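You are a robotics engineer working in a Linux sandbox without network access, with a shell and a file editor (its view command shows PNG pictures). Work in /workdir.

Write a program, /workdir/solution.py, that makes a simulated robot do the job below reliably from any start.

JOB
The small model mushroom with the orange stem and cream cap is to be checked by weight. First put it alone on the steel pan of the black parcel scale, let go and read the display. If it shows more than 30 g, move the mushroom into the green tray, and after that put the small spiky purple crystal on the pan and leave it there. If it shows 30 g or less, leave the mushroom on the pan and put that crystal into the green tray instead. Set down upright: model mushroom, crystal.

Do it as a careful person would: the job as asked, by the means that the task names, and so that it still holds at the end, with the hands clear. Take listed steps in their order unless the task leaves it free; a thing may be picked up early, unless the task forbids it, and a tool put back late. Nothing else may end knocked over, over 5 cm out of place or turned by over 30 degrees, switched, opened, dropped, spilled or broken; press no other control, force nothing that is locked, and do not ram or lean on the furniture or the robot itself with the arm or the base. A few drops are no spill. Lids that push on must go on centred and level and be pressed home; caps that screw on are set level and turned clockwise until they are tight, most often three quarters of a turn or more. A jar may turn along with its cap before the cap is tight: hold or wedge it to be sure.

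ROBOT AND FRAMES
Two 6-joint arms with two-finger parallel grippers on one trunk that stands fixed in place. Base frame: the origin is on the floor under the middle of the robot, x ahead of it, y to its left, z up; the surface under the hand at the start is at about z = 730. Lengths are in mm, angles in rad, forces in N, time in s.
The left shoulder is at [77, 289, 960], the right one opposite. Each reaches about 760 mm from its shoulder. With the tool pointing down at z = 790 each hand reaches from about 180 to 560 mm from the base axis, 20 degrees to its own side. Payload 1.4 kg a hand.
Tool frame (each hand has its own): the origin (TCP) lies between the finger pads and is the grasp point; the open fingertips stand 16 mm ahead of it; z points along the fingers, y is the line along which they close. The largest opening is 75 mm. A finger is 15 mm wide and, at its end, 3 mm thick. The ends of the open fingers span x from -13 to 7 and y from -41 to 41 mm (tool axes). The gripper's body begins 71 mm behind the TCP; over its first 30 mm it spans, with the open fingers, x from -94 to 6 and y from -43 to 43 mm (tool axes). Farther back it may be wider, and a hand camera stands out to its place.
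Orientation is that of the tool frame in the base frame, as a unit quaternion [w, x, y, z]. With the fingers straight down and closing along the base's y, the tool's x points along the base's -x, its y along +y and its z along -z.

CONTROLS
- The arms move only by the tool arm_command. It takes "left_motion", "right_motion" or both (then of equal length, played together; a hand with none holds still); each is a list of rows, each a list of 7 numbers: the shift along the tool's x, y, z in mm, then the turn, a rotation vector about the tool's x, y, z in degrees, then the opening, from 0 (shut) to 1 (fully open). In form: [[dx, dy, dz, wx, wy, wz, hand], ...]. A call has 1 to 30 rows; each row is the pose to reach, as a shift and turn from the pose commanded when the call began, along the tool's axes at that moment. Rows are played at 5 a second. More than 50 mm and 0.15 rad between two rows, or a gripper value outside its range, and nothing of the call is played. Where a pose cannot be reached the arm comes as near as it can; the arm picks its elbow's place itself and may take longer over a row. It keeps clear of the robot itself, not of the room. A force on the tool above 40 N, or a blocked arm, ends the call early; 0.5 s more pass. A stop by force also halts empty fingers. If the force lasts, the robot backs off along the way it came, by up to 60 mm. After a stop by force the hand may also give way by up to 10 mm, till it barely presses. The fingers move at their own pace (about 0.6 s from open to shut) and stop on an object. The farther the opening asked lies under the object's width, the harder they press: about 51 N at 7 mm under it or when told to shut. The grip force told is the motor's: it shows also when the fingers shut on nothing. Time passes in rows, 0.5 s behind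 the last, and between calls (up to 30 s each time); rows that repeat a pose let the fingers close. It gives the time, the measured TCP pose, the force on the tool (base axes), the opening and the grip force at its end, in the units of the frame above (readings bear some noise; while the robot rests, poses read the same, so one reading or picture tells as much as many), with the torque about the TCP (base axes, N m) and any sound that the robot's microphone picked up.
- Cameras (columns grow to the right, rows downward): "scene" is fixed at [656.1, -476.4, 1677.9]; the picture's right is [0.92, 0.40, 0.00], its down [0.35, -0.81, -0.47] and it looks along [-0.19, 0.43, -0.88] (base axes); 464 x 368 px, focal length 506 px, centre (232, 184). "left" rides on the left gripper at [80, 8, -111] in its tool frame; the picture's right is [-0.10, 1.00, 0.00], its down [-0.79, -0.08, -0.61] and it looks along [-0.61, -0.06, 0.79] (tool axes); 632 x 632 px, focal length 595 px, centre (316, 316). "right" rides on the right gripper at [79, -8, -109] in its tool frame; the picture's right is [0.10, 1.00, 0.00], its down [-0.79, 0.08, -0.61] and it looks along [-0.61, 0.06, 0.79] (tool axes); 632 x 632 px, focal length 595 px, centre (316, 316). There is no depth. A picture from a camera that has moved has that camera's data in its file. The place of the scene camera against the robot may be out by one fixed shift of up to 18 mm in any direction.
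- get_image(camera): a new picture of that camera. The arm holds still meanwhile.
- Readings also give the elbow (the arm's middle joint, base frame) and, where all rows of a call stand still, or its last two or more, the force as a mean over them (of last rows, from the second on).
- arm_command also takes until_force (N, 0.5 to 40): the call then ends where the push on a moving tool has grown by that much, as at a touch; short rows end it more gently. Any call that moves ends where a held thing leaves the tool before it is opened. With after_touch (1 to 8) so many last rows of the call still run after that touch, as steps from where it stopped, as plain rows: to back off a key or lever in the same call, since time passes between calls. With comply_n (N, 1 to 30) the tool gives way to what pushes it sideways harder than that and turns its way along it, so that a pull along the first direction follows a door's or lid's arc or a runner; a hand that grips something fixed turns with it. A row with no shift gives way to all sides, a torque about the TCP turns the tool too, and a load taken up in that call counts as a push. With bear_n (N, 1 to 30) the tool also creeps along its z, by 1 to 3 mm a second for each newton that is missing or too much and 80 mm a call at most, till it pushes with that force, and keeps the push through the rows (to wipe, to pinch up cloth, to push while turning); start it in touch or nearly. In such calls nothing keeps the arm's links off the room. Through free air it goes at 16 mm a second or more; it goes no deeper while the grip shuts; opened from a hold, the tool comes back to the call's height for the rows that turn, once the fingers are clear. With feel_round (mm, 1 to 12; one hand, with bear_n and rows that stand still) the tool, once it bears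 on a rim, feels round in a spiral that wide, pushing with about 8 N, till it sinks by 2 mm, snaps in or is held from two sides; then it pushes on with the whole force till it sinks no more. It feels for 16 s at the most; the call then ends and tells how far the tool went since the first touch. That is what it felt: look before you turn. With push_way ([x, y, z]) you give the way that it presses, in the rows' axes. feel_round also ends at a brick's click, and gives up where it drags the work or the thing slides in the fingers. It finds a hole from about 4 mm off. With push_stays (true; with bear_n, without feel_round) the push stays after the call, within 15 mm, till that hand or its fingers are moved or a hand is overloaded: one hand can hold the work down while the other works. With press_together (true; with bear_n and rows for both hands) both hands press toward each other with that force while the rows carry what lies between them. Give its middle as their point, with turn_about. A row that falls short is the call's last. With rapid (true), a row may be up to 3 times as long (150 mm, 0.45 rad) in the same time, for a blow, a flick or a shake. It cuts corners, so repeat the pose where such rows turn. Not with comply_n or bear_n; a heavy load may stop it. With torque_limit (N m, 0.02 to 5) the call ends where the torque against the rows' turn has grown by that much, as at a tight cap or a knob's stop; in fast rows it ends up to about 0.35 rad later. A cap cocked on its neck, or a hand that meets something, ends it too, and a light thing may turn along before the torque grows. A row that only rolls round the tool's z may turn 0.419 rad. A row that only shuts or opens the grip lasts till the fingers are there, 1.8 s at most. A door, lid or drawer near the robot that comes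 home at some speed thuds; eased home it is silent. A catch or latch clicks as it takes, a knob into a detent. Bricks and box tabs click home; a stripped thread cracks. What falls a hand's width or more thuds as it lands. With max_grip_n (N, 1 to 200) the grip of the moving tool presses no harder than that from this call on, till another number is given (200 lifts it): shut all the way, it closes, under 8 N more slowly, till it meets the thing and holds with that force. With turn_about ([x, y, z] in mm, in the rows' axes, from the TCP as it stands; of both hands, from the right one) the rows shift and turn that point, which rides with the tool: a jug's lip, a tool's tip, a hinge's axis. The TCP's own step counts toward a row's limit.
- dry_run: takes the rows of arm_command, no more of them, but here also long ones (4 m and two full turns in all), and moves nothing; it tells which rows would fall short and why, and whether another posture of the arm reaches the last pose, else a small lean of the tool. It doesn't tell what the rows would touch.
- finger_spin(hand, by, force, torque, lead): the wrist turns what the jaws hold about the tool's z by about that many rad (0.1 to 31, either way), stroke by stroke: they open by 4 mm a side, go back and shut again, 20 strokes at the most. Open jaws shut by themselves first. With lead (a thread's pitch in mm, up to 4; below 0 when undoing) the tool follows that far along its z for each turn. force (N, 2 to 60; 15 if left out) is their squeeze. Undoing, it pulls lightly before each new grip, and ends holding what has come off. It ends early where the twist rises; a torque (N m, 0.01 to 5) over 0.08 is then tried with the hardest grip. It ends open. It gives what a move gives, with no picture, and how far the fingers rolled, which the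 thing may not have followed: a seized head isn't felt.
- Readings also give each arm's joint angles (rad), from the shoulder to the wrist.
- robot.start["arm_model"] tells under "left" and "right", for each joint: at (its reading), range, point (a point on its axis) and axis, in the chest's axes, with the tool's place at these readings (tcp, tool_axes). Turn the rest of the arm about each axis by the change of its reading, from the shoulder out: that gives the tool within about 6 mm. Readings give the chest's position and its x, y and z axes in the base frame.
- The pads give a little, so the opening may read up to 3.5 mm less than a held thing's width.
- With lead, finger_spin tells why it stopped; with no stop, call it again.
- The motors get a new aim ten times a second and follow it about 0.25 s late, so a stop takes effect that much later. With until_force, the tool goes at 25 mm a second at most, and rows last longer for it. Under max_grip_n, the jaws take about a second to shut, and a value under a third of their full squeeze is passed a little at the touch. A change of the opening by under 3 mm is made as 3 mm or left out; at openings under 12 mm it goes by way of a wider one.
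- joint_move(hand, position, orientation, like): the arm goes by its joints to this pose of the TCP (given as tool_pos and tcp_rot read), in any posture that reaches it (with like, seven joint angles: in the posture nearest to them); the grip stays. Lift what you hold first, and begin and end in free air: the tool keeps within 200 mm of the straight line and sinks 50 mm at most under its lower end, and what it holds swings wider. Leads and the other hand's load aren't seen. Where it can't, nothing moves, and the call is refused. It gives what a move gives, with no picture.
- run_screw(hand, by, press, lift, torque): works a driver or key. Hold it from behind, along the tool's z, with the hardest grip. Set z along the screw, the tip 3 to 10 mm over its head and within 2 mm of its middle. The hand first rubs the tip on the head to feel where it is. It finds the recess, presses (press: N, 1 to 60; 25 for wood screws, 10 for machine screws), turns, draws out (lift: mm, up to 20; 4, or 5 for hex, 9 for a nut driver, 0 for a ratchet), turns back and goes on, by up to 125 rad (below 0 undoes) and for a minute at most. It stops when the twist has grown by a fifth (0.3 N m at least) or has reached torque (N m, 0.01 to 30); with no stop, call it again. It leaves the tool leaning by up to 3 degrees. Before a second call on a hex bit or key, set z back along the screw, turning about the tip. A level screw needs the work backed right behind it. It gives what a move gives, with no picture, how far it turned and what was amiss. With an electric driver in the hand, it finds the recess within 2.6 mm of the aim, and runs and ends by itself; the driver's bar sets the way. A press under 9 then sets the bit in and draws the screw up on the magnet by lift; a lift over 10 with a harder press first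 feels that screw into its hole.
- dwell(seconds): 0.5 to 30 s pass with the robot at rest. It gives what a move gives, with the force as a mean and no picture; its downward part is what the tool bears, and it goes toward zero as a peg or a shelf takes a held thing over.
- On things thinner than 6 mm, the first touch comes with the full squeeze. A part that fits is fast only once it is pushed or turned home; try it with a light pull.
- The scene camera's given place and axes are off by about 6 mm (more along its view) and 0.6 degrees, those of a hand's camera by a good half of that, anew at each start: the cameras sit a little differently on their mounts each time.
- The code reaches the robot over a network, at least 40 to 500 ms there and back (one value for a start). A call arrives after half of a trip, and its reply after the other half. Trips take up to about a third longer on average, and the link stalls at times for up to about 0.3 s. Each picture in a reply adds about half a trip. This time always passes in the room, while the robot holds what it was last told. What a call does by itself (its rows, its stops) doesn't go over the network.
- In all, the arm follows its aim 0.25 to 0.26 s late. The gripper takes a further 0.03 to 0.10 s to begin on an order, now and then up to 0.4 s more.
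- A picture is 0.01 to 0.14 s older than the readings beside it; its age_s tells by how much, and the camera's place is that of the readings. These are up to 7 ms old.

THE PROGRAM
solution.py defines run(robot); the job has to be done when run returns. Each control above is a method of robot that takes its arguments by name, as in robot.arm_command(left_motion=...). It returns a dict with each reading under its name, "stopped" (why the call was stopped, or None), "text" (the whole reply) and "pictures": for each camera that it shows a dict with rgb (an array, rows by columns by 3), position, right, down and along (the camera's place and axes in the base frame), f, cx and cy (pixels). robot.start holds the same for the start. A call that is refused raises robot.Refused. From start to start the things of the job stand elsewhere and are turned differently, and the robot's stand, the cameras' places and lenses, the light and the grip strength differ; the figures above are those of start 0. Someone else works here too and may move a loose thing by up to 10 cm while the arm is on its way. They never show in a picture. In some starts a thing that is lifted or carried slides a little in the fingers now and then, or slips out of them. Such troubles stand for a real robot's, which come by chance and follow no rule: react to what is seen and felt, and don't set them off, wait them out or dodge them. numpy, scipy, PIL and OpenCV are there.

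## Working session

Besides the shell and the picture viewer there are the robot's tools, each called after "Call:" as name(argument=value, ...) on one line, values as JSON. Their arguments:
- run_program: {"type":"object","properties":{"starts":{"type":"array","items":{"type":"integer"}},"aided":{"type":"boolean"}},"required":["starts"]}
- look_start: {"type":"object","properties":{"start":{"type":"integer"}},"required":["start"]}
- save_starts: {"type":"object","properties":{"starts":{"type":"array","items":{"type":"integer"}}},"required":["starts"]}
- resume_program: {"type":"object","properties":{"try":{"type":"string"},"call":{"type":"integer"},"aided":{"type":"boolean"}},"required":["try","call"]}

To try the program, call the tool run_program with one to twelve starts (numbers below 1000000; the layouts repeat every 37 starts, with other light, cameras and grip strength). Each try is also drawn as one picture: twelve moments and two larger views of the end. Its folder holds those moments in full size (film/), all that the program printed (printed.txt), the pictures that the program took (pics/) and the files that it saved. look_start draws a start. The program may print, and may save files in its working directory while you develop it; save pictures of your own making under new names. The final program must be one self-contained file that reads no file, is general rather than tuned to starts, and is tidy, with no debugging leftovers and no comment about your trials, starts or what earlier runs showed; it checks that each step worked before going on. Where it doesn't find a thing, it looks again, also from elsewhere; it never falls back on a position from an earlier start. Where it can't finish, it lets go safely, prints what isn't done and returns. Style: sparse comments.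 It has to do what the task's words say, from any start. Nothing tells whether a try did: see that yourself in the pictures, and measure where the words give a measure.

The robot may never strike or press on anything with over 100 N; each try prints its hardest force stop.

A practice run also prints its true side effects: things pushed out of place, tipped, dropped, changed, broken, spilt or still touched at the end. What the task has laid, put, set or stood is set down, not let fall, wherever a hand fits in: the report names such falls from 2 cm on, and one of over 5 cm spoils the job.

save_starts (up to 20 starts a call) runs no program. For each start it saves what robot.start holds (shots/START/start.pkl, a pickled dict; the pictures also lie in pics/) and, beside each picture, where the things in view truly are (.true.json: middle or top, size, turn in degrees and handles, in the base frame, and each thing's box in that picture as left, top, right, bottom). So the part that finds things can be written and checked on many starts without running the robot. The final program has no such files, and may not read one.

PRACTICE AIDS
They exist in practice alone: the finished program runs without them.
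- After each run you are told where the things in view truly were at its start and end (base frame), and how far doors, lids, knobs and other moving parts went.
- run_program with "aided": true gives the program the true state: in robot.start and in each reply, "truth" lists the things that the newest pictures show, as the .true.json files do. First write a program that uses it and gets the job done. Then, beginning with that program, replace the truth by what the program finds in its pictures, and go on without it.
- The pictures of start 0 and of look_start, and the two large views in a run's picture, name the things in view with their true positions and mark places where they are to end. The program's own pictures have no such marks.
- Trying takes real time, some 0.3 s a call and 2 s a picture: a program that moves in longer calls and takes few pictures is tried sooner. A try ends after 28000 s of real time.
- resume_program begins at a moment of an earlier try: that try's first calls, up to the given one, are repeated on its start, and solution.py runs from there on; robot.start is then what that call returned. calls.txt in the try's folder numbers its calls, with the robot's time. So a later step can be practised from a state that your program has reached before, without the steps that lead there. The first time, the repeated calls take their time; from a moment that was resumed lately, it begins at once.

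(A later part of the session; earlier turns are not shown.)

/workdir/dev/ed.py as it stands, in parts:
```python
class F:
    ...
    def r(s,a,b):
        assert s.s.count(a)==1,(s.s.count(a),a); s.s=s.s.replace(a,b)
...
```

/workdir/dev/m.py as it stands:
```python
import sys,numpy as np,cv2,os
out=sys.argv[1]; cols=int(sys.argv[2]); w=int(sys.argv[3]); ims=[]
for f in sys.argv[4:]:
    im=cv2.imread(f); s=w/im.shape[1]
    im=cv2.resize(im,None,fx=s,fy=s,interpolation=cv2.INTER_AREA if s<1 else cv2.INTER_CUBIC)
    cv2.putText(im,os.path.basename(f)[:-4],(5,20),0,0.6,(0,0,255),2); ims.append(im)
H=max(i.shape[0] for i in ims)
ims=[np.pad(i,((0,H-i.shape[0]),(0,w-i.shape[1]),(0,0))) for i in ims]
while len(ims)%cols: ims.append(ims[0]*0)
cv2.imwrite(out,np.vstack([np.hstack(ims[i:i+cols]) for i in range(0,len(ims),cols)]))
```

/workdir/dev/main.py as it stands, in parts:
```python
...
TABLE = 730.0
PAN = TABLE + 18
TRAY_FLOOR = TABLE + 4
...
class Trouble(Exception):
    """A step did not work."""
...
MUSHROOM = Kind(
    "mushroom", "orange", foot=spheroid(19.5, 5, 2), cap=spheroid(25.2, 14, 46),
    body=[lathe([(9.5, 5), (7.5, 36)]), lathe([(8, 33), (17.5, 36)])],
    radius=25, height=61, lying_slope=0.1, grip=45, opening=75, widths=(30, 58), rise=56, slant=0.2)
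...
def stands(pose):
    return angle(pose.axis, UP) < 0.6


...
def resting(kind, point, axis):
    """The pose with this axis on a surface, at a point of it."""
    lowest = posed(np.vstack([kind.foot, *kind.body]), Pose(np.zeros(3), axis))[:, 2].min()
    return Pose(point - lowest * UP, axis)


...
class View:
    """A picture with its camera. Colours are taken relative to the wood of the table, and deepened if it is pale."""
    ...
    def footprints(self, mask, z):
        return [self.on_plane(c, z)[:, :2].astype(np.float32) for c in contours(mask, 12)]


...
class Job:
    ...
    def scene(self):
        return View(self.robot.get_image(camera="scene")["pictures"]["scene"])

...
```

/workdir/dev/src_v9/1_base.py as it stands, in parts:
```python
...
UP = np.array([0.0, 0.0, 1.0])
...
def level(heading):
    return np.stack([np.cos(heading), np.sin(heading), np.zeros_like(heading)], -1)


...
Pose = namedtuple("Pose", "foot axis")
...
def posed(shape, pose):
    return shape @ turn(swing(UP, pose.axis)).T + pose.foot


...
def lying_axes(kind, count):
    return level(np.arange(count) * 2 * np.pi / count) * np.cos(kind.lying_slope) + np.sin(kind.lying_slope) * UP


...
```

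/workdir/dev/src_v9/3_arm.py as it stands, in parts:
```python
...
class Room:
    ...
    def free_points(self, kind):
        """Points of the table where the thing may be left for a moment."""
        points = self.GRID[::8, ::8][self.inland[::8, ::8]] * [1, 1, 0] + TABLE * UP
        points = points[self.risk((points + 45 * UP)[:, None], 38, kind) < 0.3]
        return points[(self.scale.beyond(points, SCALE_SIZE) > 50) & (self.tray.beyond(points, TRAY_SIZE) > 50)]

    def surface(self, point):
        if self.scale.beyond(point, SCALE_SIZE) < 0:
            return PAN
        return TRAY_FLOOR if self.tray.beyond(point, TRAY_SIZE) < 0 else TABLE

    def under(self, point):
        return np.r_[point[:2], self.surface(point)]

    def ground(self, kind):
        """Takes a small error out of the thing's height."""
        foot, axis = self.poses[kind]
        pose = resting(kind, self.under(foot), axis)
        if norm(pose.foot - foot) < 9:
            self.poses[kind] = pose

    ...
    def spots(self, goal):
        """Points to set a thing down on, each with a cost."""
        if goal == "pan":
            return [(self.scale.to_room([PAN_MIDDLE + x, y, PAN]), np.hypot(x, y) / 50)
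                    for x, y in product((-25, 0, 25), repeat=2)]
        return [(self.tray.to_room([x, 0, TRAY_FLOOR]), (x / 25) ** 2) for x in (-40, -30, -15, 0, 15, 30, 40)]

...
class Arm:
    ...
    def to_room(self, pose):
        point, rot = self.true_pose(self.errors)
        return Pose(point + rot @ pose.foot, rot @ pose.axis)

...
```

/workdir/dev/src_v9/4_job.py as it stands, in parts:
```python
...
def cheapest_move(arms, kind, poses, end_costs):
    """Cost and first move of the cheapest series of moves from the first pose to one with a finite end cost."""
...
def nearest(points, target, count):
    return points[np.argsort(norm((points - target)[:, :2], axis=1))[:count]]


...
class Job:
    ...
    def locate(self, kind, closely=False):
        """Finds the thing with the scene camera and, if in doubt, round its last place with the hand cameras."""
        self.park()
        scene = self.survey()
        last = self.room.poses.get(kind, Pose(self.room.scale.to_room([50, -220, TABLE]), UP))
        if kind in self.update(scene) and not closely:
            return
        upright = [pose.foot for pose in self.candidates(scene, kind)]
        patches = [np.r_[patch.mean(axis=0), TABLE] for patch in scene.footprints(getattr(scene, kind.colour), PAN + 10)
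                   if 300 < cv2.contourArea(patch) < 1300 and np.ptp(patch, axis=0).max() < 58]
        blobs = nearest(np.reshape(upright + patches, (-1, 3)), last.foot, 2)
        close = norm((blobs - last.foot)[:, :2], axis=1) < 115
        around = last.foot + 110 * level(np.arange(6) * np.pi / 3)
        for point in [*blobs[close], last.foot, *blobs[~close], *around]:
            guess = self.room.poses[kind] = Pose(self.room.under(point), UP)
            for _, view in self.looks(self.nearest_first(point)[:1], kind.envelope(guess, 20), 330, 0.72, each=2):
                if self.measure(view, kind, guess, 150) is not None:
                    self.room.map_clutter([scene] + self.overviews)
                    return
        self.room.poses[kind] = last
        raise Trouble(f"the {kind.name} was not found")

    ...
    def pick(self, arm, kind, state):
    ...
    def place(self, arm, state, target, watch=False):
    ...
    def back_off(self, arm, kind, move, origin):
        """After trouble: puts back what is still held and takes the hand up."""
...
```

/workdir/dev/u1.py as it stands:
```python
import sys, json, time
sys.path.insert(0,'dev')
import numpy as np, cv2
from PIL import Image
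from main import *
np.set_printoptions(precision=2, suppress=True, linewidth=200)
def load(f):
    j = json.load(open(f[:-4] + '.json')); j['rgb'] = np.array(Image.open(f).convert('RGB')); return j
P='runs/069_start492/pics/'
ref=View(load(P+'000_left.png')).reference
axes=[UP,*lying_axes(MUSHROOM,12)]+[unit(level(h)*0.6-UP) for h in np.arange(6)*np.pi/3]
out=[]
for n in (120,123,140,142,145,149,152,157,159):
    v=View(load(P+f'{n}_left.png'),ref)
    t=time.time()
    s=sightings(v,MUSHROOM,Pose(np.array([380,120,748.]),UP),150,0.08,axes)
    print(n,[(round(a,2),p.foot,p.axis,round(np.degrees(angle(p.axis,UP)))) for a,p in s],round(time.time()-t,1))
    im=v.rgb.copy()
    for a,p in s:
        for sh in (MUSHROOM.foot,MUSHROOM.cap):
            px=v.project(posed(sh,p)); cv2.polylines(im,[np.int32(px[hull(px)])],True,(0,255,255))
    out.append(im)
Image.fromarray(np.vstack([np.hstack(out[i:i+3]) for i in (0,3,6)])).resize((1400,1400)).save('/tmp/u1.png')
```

View /tmp/u1.png

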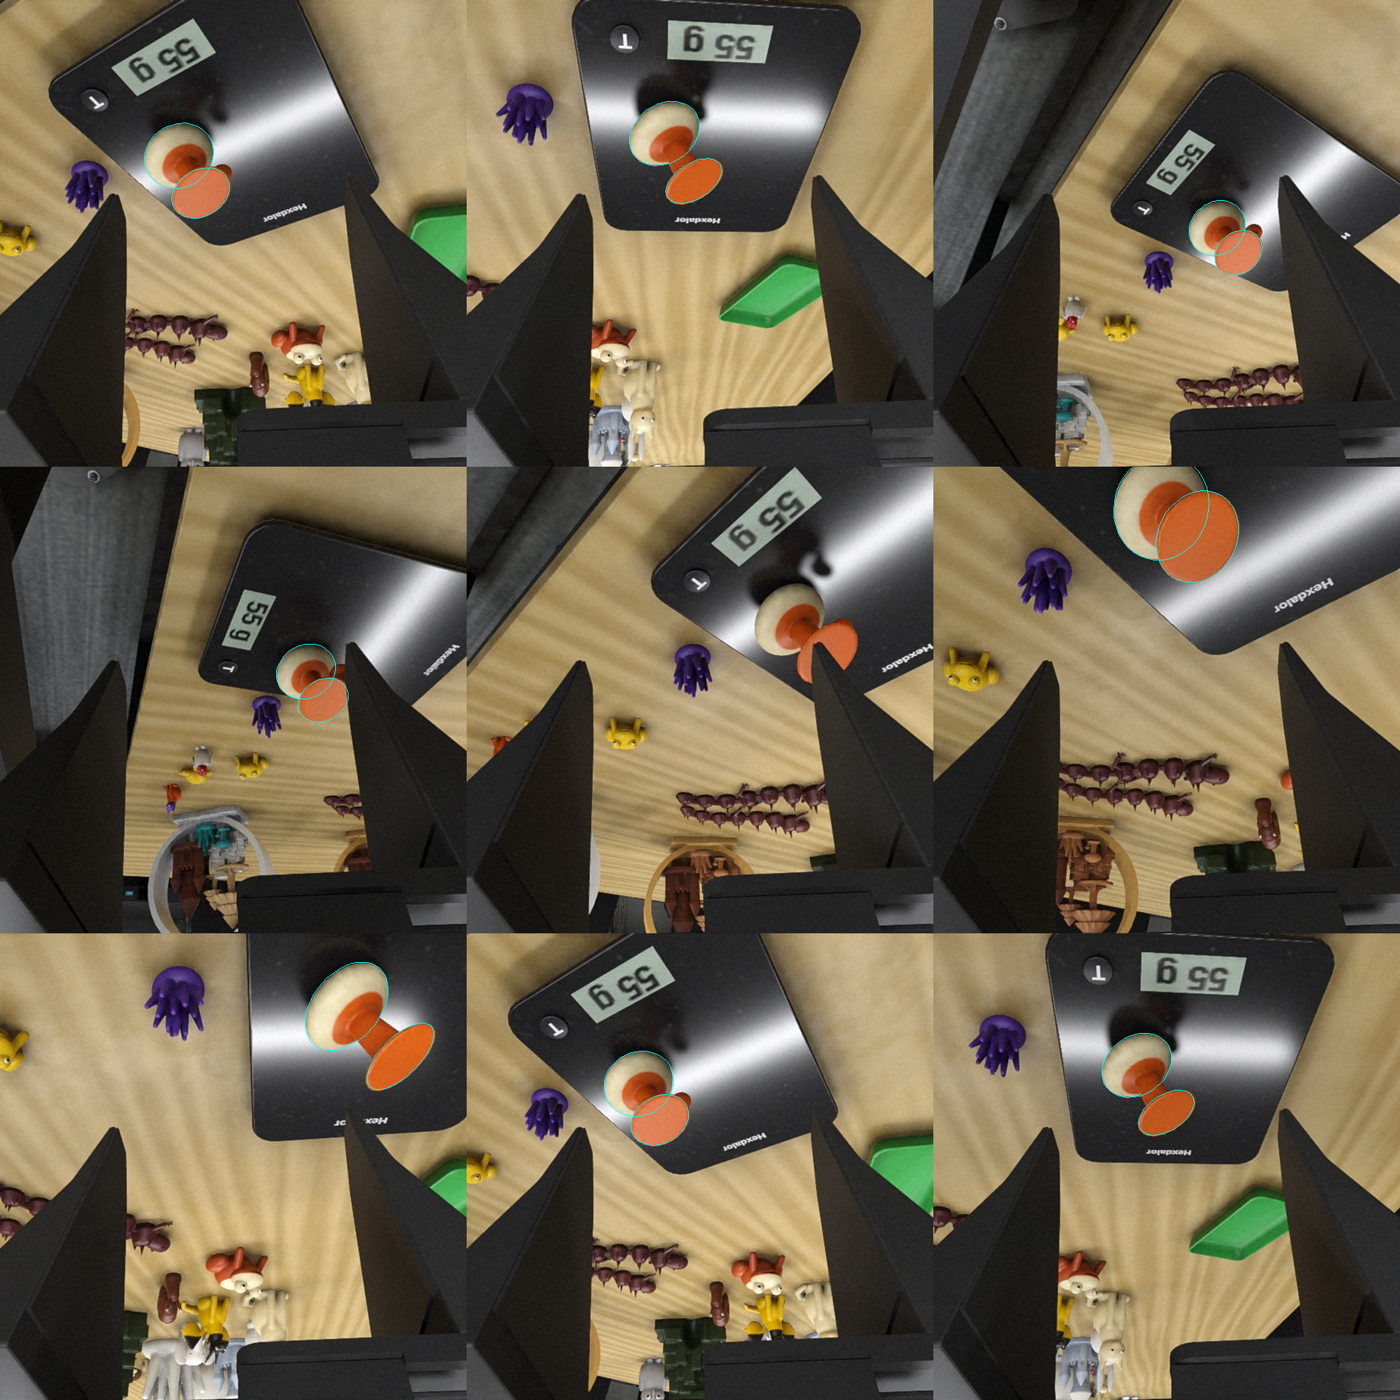

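```bash
cd /workdir && cat > dev/e48.py <<'E'
from ed import F
with F('src/1_base.py') as f:
    f.r('''def lying_axes(kind, count):
    return level(np.arange(count) * 2 * np.pi / count) * np.cos(kind.lying_slope) + np.sin(kind.lying_slope) * UP
''','''def sloping_axes(slope, count):
    return level(np.arange(count) * 2 * np.pi / count) * np.cos(slope) + np.sin(slope) * UP


def stable_axes(kind):
    """The ways the thing may come to rest: on its foot, on its side or on its cap."""
    upturned = [] if kind.cap is None else sloping_axes(-1.1, 6)
    return [UP, *sloping_axes(kind.lying_slope, 12), *upturned]
''')
    f.r('''    lowest = posed(np.vstack([kind.foot, *kind.body]), Pose(np.zeros(3), axis))[:, 2].min()
''','''    shape = np.vstack([part for part in (kind.foot, *kind.body, kind.cap) if part is not None])
    lowest = posed(shape, Pose(np.zeros(3), axis))[:, 2].min()
''')
    f.r('unless it clearly leans on something.','unless it clearly rests another way.')
with F('src/4_job.py') as f:
    f.r('for axis in lying_axes(kind, 12)]','for axis in sloping_axes(kind.lying_slope, 12)]')
    f.r('[UP, *lying_axes(kind, 12)]','stable_axes(kind)')
E
cd dev && python3 e48.py && cd .. && python3 dev/build.py && python3 dev/names.py && python3 dev/build.py dbg resume
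```

```text
USED ONCE run
long lines 0
```

Call:
resume_program(try="069_start492", call=96, aided=true)

```text
start 492: the program ran to its end; ended at 861 s after 272 calls; force stops 0; side effects: mushroom tipped; picture: runs/070_start492/film.png
truly, at the start (base frame, mm): model mushroom middle [521.0, -163.0, 761.0], turned -121.0 degrees; parcel scale pan top [418.0, 140.0, 748.0], turned -90.0 degrees; finished parts tray middle [624.0, 225.0, 740.0], turned 158.0 degrees; model crystal middle [376.0, 14.0, 751.0], turned 130.0 degrees; ring diorama middle [400.0, -315.0, 829.0], turned -142.0 degrees; parcel scale middle [400.0, 140.0, 739.0], turned -90.0 degrees; parcel scale tare button middle [314.0, 85.0, 749.0], slid to -0.0 (shut 0.0, open 2.0); model cat middle [319.0, -218.0, 750.0], turned -126.0 degrees; model turtle middle [336.0, -158.0, 738.0], turned -121.0 degrees; second jointed lizard sixth link middle [595.0, -230.0, 735.0], turned to -14.0 degrees (shut -30.0, open 30.0); first jointed lizard sixth link middle [560.0, -198.0, 735.0], turned to -14.0 degrees (shut -30.0, open 30.0); ring diorama middle [720.0, -330.0, 829.0], turned -145.0 degrees; model penguin middle [335.0, -100.0, 747.0], turned -144.0 degrees; second jointed lizard fifth link middle [622.0, -229.0, 735.0], turned to -22.0 degrees (shut -30.0, open 30.0); model frog middle [400.0, -110.0, 745.0], turned -142.0 degrees; first jointed lizard fifth link middle [588.0, -186.0, 736.0], turned to -22.0 degrees (shut -30.0, open 30.0)
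truly, at the end (base frame, mm): model mushroom middle [377.0, 116.0, 775.0], turned 17.0 degrees; parcel scale pan top [418.0, 140.0, 748.0], turned -90.0 degrees; finished parts tray middle [653.0, 251.0, 740.0], turned 158.0 degrees; model crystal middle [376.0, 14.0, 751.0], turned 130.0 degrees; ring diorama middle [400.0, -315.0, 829.0], turned -142.0 degrees; model cat middle [319.0, -218.0, 750.0], turned -126.0 degrees; model turtle middle [336.0, -158.0, 738.0], turned -121.0 degrees
truly, parts that move: parcel scale tare button slides from 0 (shut) to 2 (open) mm: -0 at the start, -0 to -0 on the way, -0 at the end; second jointed lizard sixth link turns from -30 (shut) to 30 (open) degrees: -14 at the start, -14 to -14 on the way, -14 at the end; first jointed lizard sixth link turns from -30 (shut) to 30 (open) degrees: -14 at the start, -14 to -14 on the way, -14 at the end; second jointed lizard fifth link turns from -30 (shut) to 30 (open) degrees: -22 at the start, -22 to -22 on the way, -22 at the end; first jointed lizard fifth link turns from -30 (shut) to 30 (open) degrees: -22 at the start, -22 to -22 on the way, -22 at the end; second jointed lizard fourth link turns from -30 (shut) to 30 (open) degrees: -16 at the start, -16 to -16 on the way, -16 at the end; first jointed lizard fourth link turns from -30 (shut) to 30 (open) degrees: -16 at the start, -16 to -16 on the way, -16 at the end; first jointed lizard third link turns from -30 (shut) to 30 (open) degrees: 8 at the start, 8 to 8 on the way, 8 at the end
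Trying again: the mushroom was not found.
Trying again: the mushroom was not found.
Trying again: the mushroom was not found.
Trying again: the mushroom was not found.
Trying again: the mushroom was not found.
Trying again: the mushroom was not found.
Trying again: the mushroom was not found.
Trying again: the mushroom was not found.
Stopped: the mushroom could not be brought to the pan. Not done: weighing the mushroom; putting the mushroom and the crystal where the weight says.
```

```bash
cd /workdir && grep -E "measure|candidates|survey|calibrate" runs/070_start492/log.txt | head -24 | cut -c1-220; ls runs/070_start492/pics/*.png | head -40 | xargs -n1 basename | tr '\n' ' '
cat > dev/u2.py <<'E'
exec(open('dev/u1.py').read().split("P='runs")[0])
import glob
for f in ['runs/069_start492/pics/118_scene.png']+sorted(glob.glob('runs/070_start492/pics/*scene.png'))[:4]:
    v=View(load(f)); print(f)
    for p in v.footprints(v.orange,PAN+10):
        if cv2.contourArea(p)>250: print('  ',p.mean(0),round(cv2.contourArea(p)),np.ptp(p,axis=0))
E
python3 dev/u2.py | head -30
```

```text
183.0 #5 survey [395.6 145.9   0. ] [652.3 256.9   2.7] [([653.0, 251.0, 740.0], 158.0)]
199.4 #15 calibrate left (0, 3) [395.6 145.9   0. ] [646.3 257.9   2.8] eye 2 [0.5 0.7 3. ]
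214.6 #24 calibrate right (0, 3) [395.6 145.9   0. ] [646.2 258.2   2.8] eye 2 [-6.5 -2.5  1. ]
222.3 #28 candidates mushroom []
222.3 #28 candidates crystal [array([370.4,  17. , 730. ])]
226.8 #30 survey [395.6 145.9   0. ] [646.2 258.2   2.8] [([400.0, 140.0, 739.0], -90.0), ([653.0, 251.0, 740.0], 158.0)]
226.8 #30 candidates mushroom []
226.8 #30 candidates crystal [array([370.4,  17. , 730. ])]
226.8 #30 candidates mushroom []
231.2 #32 measure mushroom None exp [446.5 -73.9 730. ] true ([377.0, 116.0, 775.0], 155, 17.0)
235.3 #34 measure mushroom None exp [446.5 -73.9 730. ] true ([377.0, 116.0, 775.0], 155, 17.0)
240.7 #36 measure mushroom None exp [556.5 -73.9 730. ] true ([377.0, 116.0, 775.0], 155, 17.0)
246.1 #38 measure mushroom None exp [556.5 -73.9 730. ] true ([377.0, 116.0, 775.0], 155, 17.0)
251.7 #40 measure mushroom None exp [501.5  21.3 730. ] true ([377.0, 116.0, 775.0], 155, 17.0)
254.6 #42 measure mushroom None exp [501.5  21.3 730. ] true ([377.0, 116.0, 775.0], 155, 17.0)
261.4 #44 measure mushroom None exp [391.5  21.3 730. ] true ([377.0, 116.0, 775.0], 155, 17.0)
265.5 #46 measure mushroom None exp [391.5  21.3 730. ] true ([377.0, 116.0, 775.0], 155, 17.0)
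270.8 #48 measure mushroom None exp [336.5 -73.9 730. ] true ([377.0, 116.0, 775.0], 155, 17.0)
275.1 #50 measure mushroom None exp [336.5 -73.9 730. ] true ([377.0, 116.0, 775.0], 155, 17.0)
282.9 #52 measure mushroom None exp [ 391.5 -169.2  730. ] true ([377.0, 116.0, 775.0], 155, 17.0)
290.3 #54 measure mushroom None exp [ 391.5 -169.2  730. ] true ([377.0, 116.0, 775.0], 155, 17.0)
298.0 #56 measure mushroom None exp [ 501.5 -169.2  730. ] true ([377.0, 116.0, 775.0], 155, 17.0)
301.7 #58 measure mushroom None exp [ 501.5 -169.2  730. ] true ([377.0, 116.0, 775.0], 155, 17.0)
307.5 #60 survey [395.6 145.9   0. ] [646.2 258.2   2.8] [([400.0, 140.0, 739.0], -90.0), ([653.0, 251.0, 740.0], 158.0)]
122_left.png 123_right.png 125_left.png 127_right.png 128_scene.png 130_left.png 132_left.png 134_left.png 137_left.png 139_left.png 143_right.png 145_right.png 147_right.png 149_right.png 152_right.png 154_right.png 156_scene.png 158_right.png 160_right.png 163_right.png 165_right.png 167_right.png 170_right.png 172_right.png 174_right.png 177_right.png 179_right.png 181_right.png 184_right.png 186_right.png 188_right.png 191_scene.png 193_right.png 195_right.png 197_right.png 200_right.png 202_right.png 204_right.png 206_right.png 209_right.png runs/069_start492/pics/118_scene.png
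   [371.97 137.73] 1701 [47.24 51.69]
   [769.55  11.9 ] 1034 [65.69 47.69]
runs/070_start492/pics/128_scene.png
   [372.29 137.83] 1704 [47.24 51.69]
   [769.55  11.86] 1040 [65.69 47.69]
runs/070_start492/pics/156_scene.png
   [372.41 138.1 ] 1712 [47.24 51.69]
   [769.96  11.64] 1031 [65.69 47.69]
runs/070_start492/pics/191_scene.png
   [372.11 137.79] 1704 [47.24 51.69]
   [769.96  11.67] 1025 [65.69 47.69]
runs/070_start492/pics/224_scene.png
   [371.89 137.73] 1690 [47.24 51.69]
   [769.55  11.9 ] 1034 [65.69 47.69]
```

```bash
cd /workdir && sed -i 's/if 300 < cv2.contourArea(patch) < 1300 and np.ptp(patch, axis=0).max() < 58\]/if 300 < cv2.contourArea(patch) < 2300 and np.ptp(patch, axis=0).max() < 75]/' src/4_job.py && grep -n "2300" src/4_job.py && python3 dev/build.py dbg resume; P=runs/070_start492/pics; python3 dev/m.py /tmp/m1.png 4 330 $P/{167,170,172,174}_right.png
```

```text
256:                   if 300 < cv2.contourArea(patch) < 2300 and np.ptp(patch, axis=0).max() < 75]
```

View /tmp/m1.png

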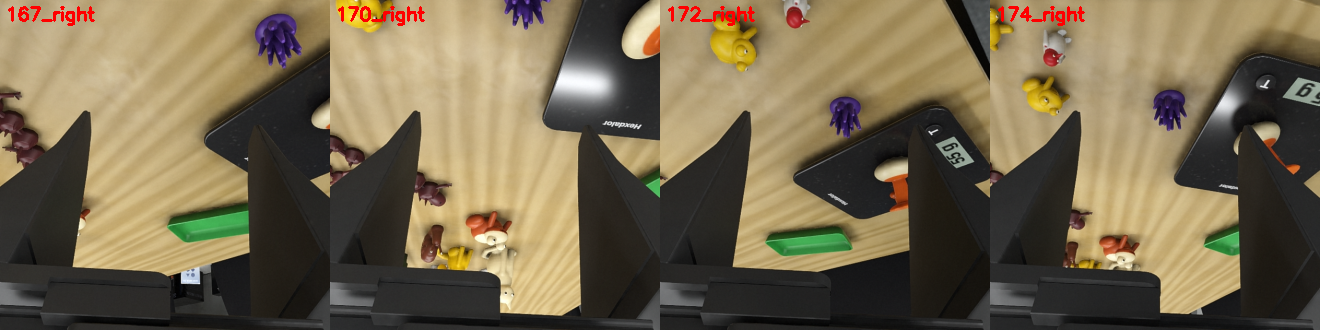

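Call:
resume_program(try="069_start492", call=96, aided=true)

```text
start 492: the program ran to its end; ended at 557 s after 228 calls; force stops 0; side effects: none; picture: runs/071_start492/film.png
truly, at the start (base frame, mm): model mushroom middle [521.0, -163.0, 761.0], turned -121.0 degrees; parcel scale pan top [418.0, 140.0, 748.0], turned -90.0 degrees; finished parts tray middle [624.0, 225.0, 740.0], turned 158.0 degrees; model crystal middle [376.0, 14.0, 751.0], turned 130.0 degrees; ring diorama middle [400.0, -315.0, 829.0], turned -142.0 degrees; parcel scale middle [400.0, 140.0, 739.0], turned -90.0 degrees; parcel scale tare button middle [314.0, 85.0, 749.0], slid to -0.0 (shut 0.0, open 2.0); model cat middle [319.0, -218.0, 750.0], turned -126.0 degrees; model turtle middle [336.0, -158.0, 738.0], turned -121.0 degrees; second jointed lizard sixth link middle [595.0, -230.0, 735.0], turned to -14.0 degrees (shut -30.0, open 30.0); first jointed lizard sixth link middle [560.0, -198.0, 735.0], turned to -14.0 degrees (shut -30.0, open 30.0); ring diorama middle [720.0, -330.0, 829.0], turned -145.0 degrees; model penguin middle [335.0, -100.0, 747.0], turned -144.0 degrees; second jointed lizard fifth link middle [622.0, -229.0, 735.0], turned to -22.0 degrees (shut -30.0, open 30.0); model frog middle [400.0, -110.0, 745.0], turned -142.0 degrees; first jointed lizard fifth link middle [588.0, -186.0, 736.0], turned to -22.0 degrees (shut -30.0, open 30.0)
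truly, at the end (base frame, mm): model mushroom middle [658.0, 256.0, 765.0], turned 70.0 degrees; parcel scale pan top [418.0, 140.0, 748.0], turned -90.0 degrees; finished parts tray middle [653.0, 251.0, 740.0], turned 158.0 degrees; model crystal middle [415.0, 146.0, 769.0], turned 158.0 degrees; ring diorama middle [400.0, -315.0, 829.0], turned -142.0 degrees; model cat middle [319.0, -218.0, 750.0], turned -126.0 degrees; model turtle middle [336.0, -158.0, 738.0], turned -121.0 degrees
truly, parts that move: parcel scale tare button slides from 0 (shut) to 2 (open) mm: -0 at the start, -0 to -0 on the way, -0 at the end; second jointed lizard sixth link turns from -30 (shut) to 30 (open) degrees: -14 at the start, -14 to -14 on the way, -14 at the end; first jointed lizard sixth link turns from -30 (shut) to 30 (open) degrees: -14 at the start, -14 to -14 on the way, -14 at the end; second jointed lizard fifth link turns from -30 (shut) to 30 (open) degrees: -22 at the start, -22 to -22 on the way, -22 at the end; first jointed lizard fifth link turns from -30 (shut) to 30 (open) degrees: -22 at the start, -22 to -22 on the way, -22 at the end; first jointed lizard fourth link turns from -30 (shut) to 30 (open) degrees: -16 at the start, -16 to -16 on the way, -16 at the end; first jointed lizard third link turns from -30 (shut) to 30 (open) degrees: 8 at the start, 8 to 8 on the way, 8 at the end; first jointed lizard first link turns from -30 (shut) to 30 (open) degrees: 14 at the start, 14 to 14 on the way, 14 at the end
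Trying again: the mushroom is not in the fingers.
Trying again: the mushroom is not where it was set down.
The display shows 55 g.
Done.
```

```bash
cd /workdir && grep -vE "route|align|nudge|survey|candidates" runs/071_start492/log.txt | awk '$2!="" {n=substr($2,2)+0; if (n>=30) print}' | head -70 | cut -c1-230
```

```text
225.9 #30 find_outline Place(x=np.float64(391.00135323141814), y=np.float64(-310.6337204194783), yaw=np.float64(0.6708282650379482)) [-4.9 -0.2  0.4]
230.6 #31 follow r to [ 272.3 -497.5 1010.   -43.     0.    20.1] err [ 1.9  1.9 -1.6  0.2 -0.1 -0.5] lead [-2.5 -3.4 -3.7] w 74.9
235.0 #33 follow r to [ 330.1 -153.2  894.7   30.2    0.    17.2] err [-1.3  1.4 -0.5 -0.   0.1 -0.1] lead [-0.9 -0.8 -4.1] w 74.9
235.0 #34 measure mushroom None exp [445.5 -75.6 730. ] true ([377.0, 116.0, 775.0], 155, 17.0)
239.1 #35 follow r to [306.4 -74.5 894.7  -4.2   0.   17.2] err [-0.8  0.2 -0.3  0.2  0.1 -0. ] lead [ 1.5  0.4 -0.5] w 74.9
239.1 #36 measure mushroom None exp [445.5 -75.6 730. ] true ([377.0, 116.0, 775.0], 155, 17.0)
245.6 #37 follow r to [ 272.3 -497.5 1010.   -43.     0.    20.1] err [-2.  -3.  -1.1 -0.  -0.3 -0. ] lead [1.7 1.3 0.4] w 74.9
249.2 #38 follow l to [237.6 172.1 911.7 -10.2   0.   17.2] err [-1.   1.7 -0.1 -0.1 -0.2 -0.3] lead [ 0.3 -1.2 -2.8] w 74.9
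249.2 #39 measure mushroom (array([368.6, 128.4, 807.9]), array([ -3.6, -23.5])) exp [372.6 138.1 748. ] true ([377.0, 116.0, 775.0], 155, 17.0)
249.2 #39 locate ok
249.2 #39 cheapest_move inf None
249.2 #39 cheapest_move 19.3 ('left', array([366.5, 114.5, 774.3, -98.7,   0. , -20.5]), array([413.2, 287.8, 752.2, -30. ,   0. ,  50.7]))
258.7 #40 follow l to [368.2 125.7 830.3 -98.7   0.    0. ] err [ 0.6 -0.1  0.8  0.1  0.2  0.2] lead [-0.4  1.6 -4.5] w 74.9
258.7 #41 measure mushroom (array([373.2, 134.7, 806.5]), array([ -6.8, -28.3])) exp [368.6 128.4 806.3] true ([377.0, 116.0, 775.0], 155, 17.0)
260.5 #42 follow l to [370.6 128.1 832.6 -99.7   0.    0. ] err [-2.   1.2 -2.4 -0.2 -0.8 -0.3] lead [ 1.3 -4.7  5.6] w 74.9
261.6 #43 follow l to [370.6 128.1 832.6 -99.7   0.    0. ] err [-0.2  1.5  1.1  0.3 -0.1 -0.3] lead [ 1.8 -3.5  5.2] w 74.9
261.6 #44 measure mushroom (array([373.4, 134.6, 807.4]), array([ -6.4, -27.1])) exp [373.2 134.7 806.5] true ([377.0, 116.0, 775.0], 155, 17.0)
264.2 #45 follow l to [367.7 109.  833.  -99.6   0.  -20.5] err [-1.9  2.1  0.8 -0.4 -0.4  0.1] lead [ 0.7 -2.  -3.3] w 74.9
265.9 #46 follow l to [369.2 117.9 783.  -99.6   0.  -20.5] err [-1.5  1.3 -1.5 -0.2 -0.5 -0.4] lead [ 0.2  2.5 -4.5] w 74.9
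266.9 #47 follow l to [369.2 117.9 777.  -99.6   0.  -20.5] err [-1.   1.6  0.4  0.2 -0.1 -0.3] lead [ 0.7  1.1 -4.8] w 74.9
270.6 #49 grip 0 42.6 [368.9 122.  777.4]
272.1 #50 follow l to [368.9 122.  803.4 -99.1  -0.  -21.3] err [ 1.1 -1.3 -0.6 -0.2  0.3  0.1] lead [ 2.6 -3.5  7.5] w 42.6
272.1 #51 check_hold grip in tool [ -9.1 -12.2  10.1] axis [ -9.1 -16.2] foot [364.1 130.8 832.8] true ([372.0, 116.0, 800.0], 157, 22.0)
272.1 #51 pick ok
279.5 #52 follow l to [405.6 298.7 776.5 -28.1  -0.2  52.5] err [-4.7  1.8 -2.2 -0.3 -0.8 -1.2] lead [ 0.8 -1.1 -1.7] w 42.6
279.5 #53 check_hold grip in tool [ -7.2 -11.5  11.3] axis [ 47.8 -31.5] foot [369.8 309.1 775.4] true ([405.0, 289.0, 780.0], 85, 65.0)
282.2 #54 follow l to [405.9 298.8 776.4 -28.1  -0.2  52.5] err [-2.   1.6 -1.6  0.5 -0.3 -0.2] lead [ 2.1 -1.6 -0.4] w 42.6
283.2 #55 follow l to [405.9 298.8 776.4 -28.1  -0.2  52.5] err [-0.9  2.1 -1.1  0.3 -0.1 -1.1] lead [ 5.9 -2.8  5.9] w 42.6
284.4 #56 follow l to [405.9 298.8 776.4 -28.1  -0.2  52.5] err [-2.7  0.3 -1.7  0.1 -0.5 -0.7] lead [-0.2 -5.8 -1.4] w 42.6
285.5 #57 follow l to [405.9 298.8 776.4 -28.1  -0.2  52.5] err [-2.  -1.6 -1.4 -0.1 -0.6 -0.4] lead [ 1.5 -4.1  0.1] w 42.6
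285.5 #58 check_hold grip in tool [ -5.7 -11.7  12.1] axis [ 47.5 -31.8] foot [372.7 305.6 775.8] true ([408.0, 288.0, 781.0], 84, 65.0)
287.7 #59 follow l to [406.2 299.2 777.7 -26.9  -0.5  55.4] err [-1.1  1.5 -1.1 -0.2  0.1 -0.4] lead [ 1.  -2.3  0.5] w 42.6
287.7 #60 check_hold grip in tool [ -5.9 -12.4  13. ] axis [ 47.7 -31.7] foot [374.4 308.2 775.8] true ([409.0, 290.0, 782.0], 81, 64.0)
291.2 #62 follow l to [405.3 299.7 762.2 -26.9  -0.5  55.4] err [-0.7 -1.6 -0.3 -0.  -0.2  0.2] lead [ 0.6 -1.5  0.3] w 42.6
291.2 #63 check_hold grip in tool [ -8.1 -11.9  10.5] axis [ 48.2 -30.9] foot [373.2 306.3 760.8] true ([409.0, 289.0, 769.0], 80, 64.0)
297.3 #67 STOPPED stopped in row 1 (left hand): the held thing left the tool; the commanded pose is now the measured one
297.3 #67 place TROUBLE the left arm stopped: stopped in row 1 (left hand): the held thing left the tool; the commanded pose is now the measured one
298.9 #68 grip 0 30.4 [407.3 299.7 752.2]
305.3 #69 follow l to [375.9 120.9 804.3 -96.2   2.7  -8.6] err [-0.8  0.9 -0.8  0.1 -0.3  0.5] lead [ 0.  -0.5  2.9] w 28.1
305.3 #69 check_hold TROUBLE the mushroom is not in the fingers
305.3 #69 place TROUBLE the mushroom is not in the fingers
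306.8 #70 grip 0 27.7 [374.9 122.1 803.4]
308.5 #71 grip 36.7 36.9 [374.6 122.1 803.5]
310.2 #72 grip 66.0 66.1 [374.8 122.1 803.4]
312.2 #73 follow l to [372.7 125.4 859.4 -96.2   2.5  -8.4] err [-2.5  2.9 -3.6  0.  -0.8 -0.7] lead [ 3.1 -1.3  6.8] w 66.1
317.6 #74 follow l to [ 272.3  497.9 1010.    43.     0.    20.1] err [-0.9  0.1 -1.7 -0.3 -0.1  0.1] lead [0.5 1.5 1.3] w 74.9
321.9 #76 follow l to [235.7 167.2 911.7 -11.6   0.   17.2] err [-0.4  0.5 -0.3  0.3 -0.1 -0.3] lead [-0.5  0.3 -3.2] w 74.9
321.9 #77 measure mushroom (array([368.8, 128. , 805.5]), array([ -5.9, -23.2])) exp [369.8 129.9 748. ] true ([374.0, 108.0, 775.0], 155, 10.0)
321.9 #77 locate ok
321.9 #77 cheapest_move inf None
321.9 #77 cheapest_move 19.8 ('left', array([ 365.3,  114.3,  774.3, -104.3,    0. ,  -20.3]), array([413.2, 287.8, 752.2, -30. ,   0. ,  50.7]))
331.5 #78 follow l to [ 368.1  125.3  830.3 -104.3    0.     0. ] err [-1.5  0.6  1.4  0.1 -0.1  0.2] lead [ 1.2  2.2 -5.8] w 74.9
331.5 #79 measure mushroom (array([372. , 127. , 807.9]), array([ -7.9, -27.6])) exp [368.8 128.  806.3] true ([374.0, 108.0, 775.0], 155, 10.0)
333.3 #80 follow l to [ 369.8  120.7  833.9 -104.6    0.     0. ] err [-3.6  2.6 -2.1  0.  -0.7 -0.3] lead [ 2.7 -1.9 -1.3] w 74.9
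334.4 #81 follow l to [ 369.8  120.7  833.9 -104.6    0.     0. ] err [ 2.8 -2.3  1.3 -0.2  0.4 -0. ] lead [ 2.6 -1.6 -2.7] w 74.9
335.4 #82 follow l to [ 369.8  120.7  833.9 -104.6    0.     0. ] err [-0.4 -0.9 -1.   0.1  0.1  0.1] lead [1.3 0.3 3.2] w 74.9
335.4 #83 measure mushroom (array([372.2, 127.2, 808.6]), array([ -9.7, -26.5])) exp [372.  127.  807.9] true ([374.0, 108.0, 775.0], 155, 10.0)
338.0 #84 follow l to [ 363.5  102.3  834.3 -105.6    0.   -20.3] err [-0.   0.1  0.8 -0.4  0.   0.4] lead [-0.5 -0.1 -2.6] w 74.9
339.7 #85 follow l to [ 365.8  110.7  784.3 -105.6    0.   -20.3] err [-0.9  1.3 -0.2 -0.2 -0.1 -0.1] lead [ 0.1  2.6 -5.1] w 74.9
340.8 #86 follow l to [ 365.8  110.7  778.3 -105.6    0.   -20.3] err [-0.3  0.8 -1.   0.1 -0.1 -0.1] lead [ 0.8 -0.9 -3.5] w 74.9
344.4 #88 grip 0 47.1 [366.4 110.5 776.4]
345.9 #89 follow l to [ 366.4  110.5  802.4 -105.3    0.1  -20.2] err [-0.2  1.3 -2.   0.1 -0.2 -0.3] lead [ 1.7 -2.8  7. ] w 47.1
345.9 #90 check_hold grip in tool [-1.6 -3.7  9.8] axis [ -7.5 -14.7] foot [368.9 125.9 833.8] true ([371.0, 109.0, 798.0], 155, 9.0)
345.9 #90 pick ok
355.4 #92 follow l to [406.9 291.2 782.6 -28.1  -0.3  55.7] err [-4.   0.2 -2.9  0.2 -0.3 -0.8] lead [-0.1 -0.9 -0.8] w 47.1
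355.4 #93 check_hold grip in tool [-0.5 -0.4 12.9] axis [ 38.5 -12.1] foot [381.9 295.9 740.7] true ([410.0, 281.0, 765.0], 44, 48.0)
361.5 #94 follow l to [410.9 287.5 793.3 -36.9  -1.2  15.1] err [-0.9  0.3 -0.8  0.1 -0.1 -0.2] lead [ 1.  -0.2 -1.2] w 47.1
361.5 #95 check_hold grip in tool [-0.6 -0.4 13.1] axis [ 49.8 -27.7] foot [373.6 306.5 775.4] true ([406.0, 286.0, 777.0], 84, 57.0)
365.2 #97 follow l to [410.9 288.  778.9 -36.9  -1.2  15.1] err [ 3.  -0.3  0.8 -0.1  0.3  0.3] lead [-2.4  0.2 -3.6] w 47.1
365.2 #98 check_hold grip in tool [-0.5 -0.5 13. ] axis [ 49.4 -28.3] foot [378.  306.9 762.4] true ([411.0, 286.0, 765.0], 83, 56.0)
```

```bash
cd /workdir && grep -vE "route|align|nudge|survey|candidates|follow" runs/071_start492/log.txt | awk '$2!="" {n=substr($2,2)+0; if (n>=98) print}' | head -40 | cut -c1-200; ls runs/071_start492/pics/*.png | xargs -n1 basename | sed -n 20,60p | tr '\n' ' '; python3 dev/m.py /tmp/m1.png 6 260 $(ls runs/071_start492/pics/*left.png | sed -n 8,31p)
```

```text
365.2 #98 check_hold grip in tool [-0.5 -0.5 13. ] axis [ 49.4 -28.3] foot [378.  306.9 762.4] true ([411.0, 286.0, 765.0], 83, 56.0)
376.2 #107 grip 56.1 55.9 [409.2 288.3 765.4]
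377.8 #108 grip 66.0 66.1 [407.2 288.5 764.6]
380.0 #109 place ok
380.0 #110 measure mushroom (array([371.5, 309.3, 751.6]), array([ 49.9, -27.6])) exp [376.2 307.3 748.9] true ([405.0, 285.0, 753.0], 84, 57.0)
380.0 #110 cheapest_move 9.4 ('left', array([407. , 289.7, 760.2, -29. ,   0. , -24.3]), array([414. , 144.5, 779.1, -48.8,   0. ,  60. ]))
383.1 #112 measure mushroom (array([372.6, 308.1, 751.2]), array([ 48.7, -29.6])) exp [371.5 309.3 750.5] true ([405.0, 285.0, 753.0], 84, 57.0)
393.6 #118 grip 0 48.3 [410.7 286.7 761.1]
395.1 #120 check_hold grip in tool [-3.6  0.   2.5] axis [ 49.9 -27.9] foot [372.1 307.5 777.7] true ([404.0, 287.0, 775.0], 84, 59.0)
395.1 #120 pick ok
403.0 #122 check_hold grip in tool [-3.6  0.   2.5] axis [ 1.3 -0.3] foot [404.1 149.  768.2] true ([410.0, 144.0, 802.0], 1, 23.0)
406.9 #124 check_hold grip in tool [-3.6  0.   2.5] axis [ 0.3 -0. ] foot [407.8 147.  773.6] true ([412.0, 142.0, 806.0], 2, 23.0)
411.5 #127 check_hold grip in tool [-3.6  0.   2.5] axis [0.1 0.1] foot [408.3 146.6 757.8] true ([413.0, 141.0, 792.0], 2, 23.0)
425.2 #137 grip 57.3 57.0 [403.2 149.4 788.1]
426.9 #138 grip 66.0 66.1 [403.  149.1 788. ]
429.6 #139 place ok
429.6 #140 measure mushroom None exp [408.  145.8 745.5] true ([413.0, 140.0, 779.0], 0, 23.0)
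439.8 #144 measure mushroom (array([406.5, 150.3, 749. ]), array([0., 0.])) exp [407.5 145.8 748. ] true ([413.0, 140.0, 779.0], 0, 23.0)
439.8 #144 locate ok
439.8 #144 bring ok
443.9 #146 display_face True
443.9 #146 read_face 55
447.0 #148 display_face True
447.0 #148 read_face 55
452.0 #150 locate ok
452.0 #151 locate ok
452.0 #151 cheapest_move 6.1 ('left', array([400.1, 153. , 780.9, -23.4,   0. ,  30. ]), array([640.9, 253. , 766.9,  20.6,   0. ,  30. ]))
457.1 #153 measure mushroom (array([408.1, 144.6, 749.4]), array([0., 0.])) exp [406.5 150.3 748. ] true ([413.0, 140.0, 779.0], 0, 23.0)
460.4 #155 measure mushroom (array([407. , 144.7, 749.6]), array([0., 0.])) exp [408.1 144.6 749.4] true ([413.0, 140.0, 779.0], 0, 23.0)
465.1 #157 measure mushroom (array([407.5, 145.7, 749. ]), array([0., 0.])) exp [407.  144.7 749.6] true ([413.0, 140.0, 779.0], 0, 23.0)
470.4 #161 measure mushroom (array([406.3, 145.8, 750.4]), array([0., 0.])) exp [407.5 145.7 749. ] true ([413.0, 140.0, 779.0], 0, 23.0)
470.4 #163 correct_height -2.4
476.8 #164 grip 0 47.5 [401.8 149.5 781.5]
478.8 #166 check_hold grip in tool [-3.2 -1.1 -2.6] axis [6.4 0.3] foot [395.4 148.2 764. ] true ([408.0, 141.0, 793.0], 9, 24.0)
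478.8 #166 pick ok
484.7 #168 check_hold grip in tool [-2.5 -0.9 -4.1] axis [1.2 0.3] foot [639.  256.1 773.3] true ([646.0, 250.0, 803.0], 3, 71.0)
489.0 #172 check_hold grip in tool [-2.7 -0.9 -3.7] axis [0.4 0.1] foot [641.2 256.2 770. ] true ([651.0, 257.0, 798.0], 2, 71.0)
491.9 #175 check_hold grip in tool [-2.8 -0.9 -3.7] axis [-0.1  0.2] foot [643.1 254.9 745.4] true ([654.0, 257.0, 776.0], 1, 71.0)
502.9 #184 grip 56.5 56.6 [641.7 256.8 773. ]
504.5 #185 grip 66 65.7 [640.4 257.7 770.9]
164_right.png 168_left.png 171_left.png 174_left.png 178_scene.png 181_left.png 183_left.png 189_left.png 191_left.png 192_scene.png 194_left.png 207_scene.png 209_left.png 211_left.png 216_left.png 220_scene.png 223_left.png 226_left.png 229_left.png 230_scene.png 232_left.png 244_left.png 247_left.png 252_scene.png 255_left.png 257_left.png 259_left.png 260_scene.png 262_left.png 275_left.png 278_scene.png 280_left.png 282_left.png 284_left.png 286_scene.png 287_scene.png 289_left.png 291_left.png 293_left.png 297_left.png 298_scene.png 
```

View /tmp/m1.png

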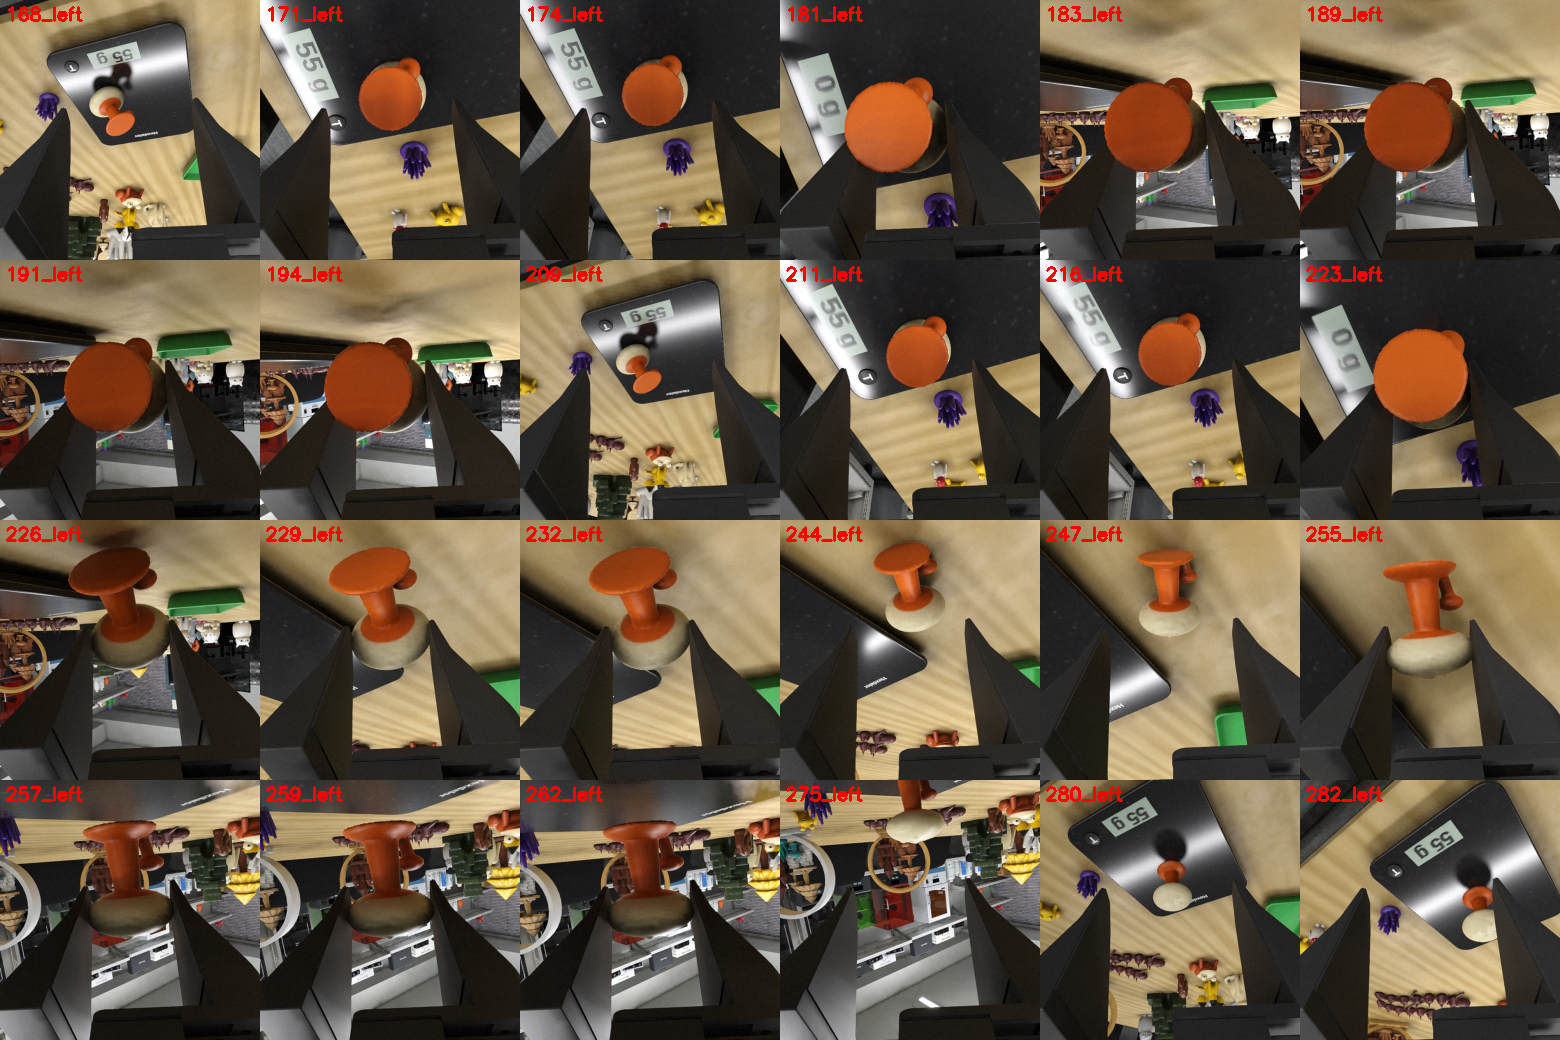

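```bash
cd /workdir && cat > dev/e49.py <<'E'
from ed import F
with F('src/4_job.py') as f:
    f.r('''        dodges = list(product((0, -0.2, 0.2), (0, 4, 8, 12)) if first else product([0], (0, 7)))
''','''        # A thing that rests on its cap needs the fingertips down by the surface.
        rises = (0, 4, 8, 12) if slope < 2.2 else (0, 3)
        dodges = list(product((0, -0.2, 0.2), rises) if first else product([0], (0, 7)))
''')
with F('src/3_arm.py') as f:
    f.r('return self.width > self.load.kind.widths[0]','return self.width > 4')
E
cat > dev/upturn.py <<'E'
# practice set-up: after the toppling, put the mushroom on its cap once
WHICH = [(MUSHROOM, PAN), (MUSHROOM, TRAY_FLOOR)]
_mv = Job.move
def _move(j, kind, goal):
    if not _S.get('toppled') or _S.get('upturned') or stands(j.room.poses[kind]): return _mv(j, kind, goal)
    rng = np.random.default_rng(int(j.robot.start['pictures']['scene']['rgb'].sum()))
    j.room.ground(kind); cur = j.room.poses[kind]
    pts = [p for p, _ in j.room.spots('pan')] + [p for p, _ in j.room.spots('tray')] + list(nearest(j.room.free_points(kind), j.room.scale.to_room([80, -170, TABLE]), 12))
    best = None
    for n in range(14):
        p = pts[rng.integers(len(pts))]
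        ps_ = [resting(kind, p - 45 * a * [1, 1, 0], a) for a in sloping_axes(-1.1, 12)]
        c, m = cheapest_move(j.arms, kind, [cur] + ps_, [np.inf] + [0] * 12)
        if best is None or c < best[0]: best = (c, m)
        if c < 17: break
    m = best[1]
    try:
        j.pick(m.arm, kind, m.pick); j.place(m.arm, m.drop, m.target)
    except Trouble:
        j.back_off(m.arm, kind, m, j.room.poses[kind]); raise
    _S['upturned'] = 1; log('UPTURNED')
    j.room.poses[kind] = Pose(j.room.under(m.target.foot + 40 * level(rng.uniform(0, 6.3))), UP); j.fallen.add(kind)
    raise Trouble('put on its cap')
Job.move = _move
E
cd dev && python3 e49.py && cd .. && python3 dev/build.py && python3 dev/names.py && python3 dev/build.py dbg topple upturn
```

```text
USED ONCE run
long lines 0
```

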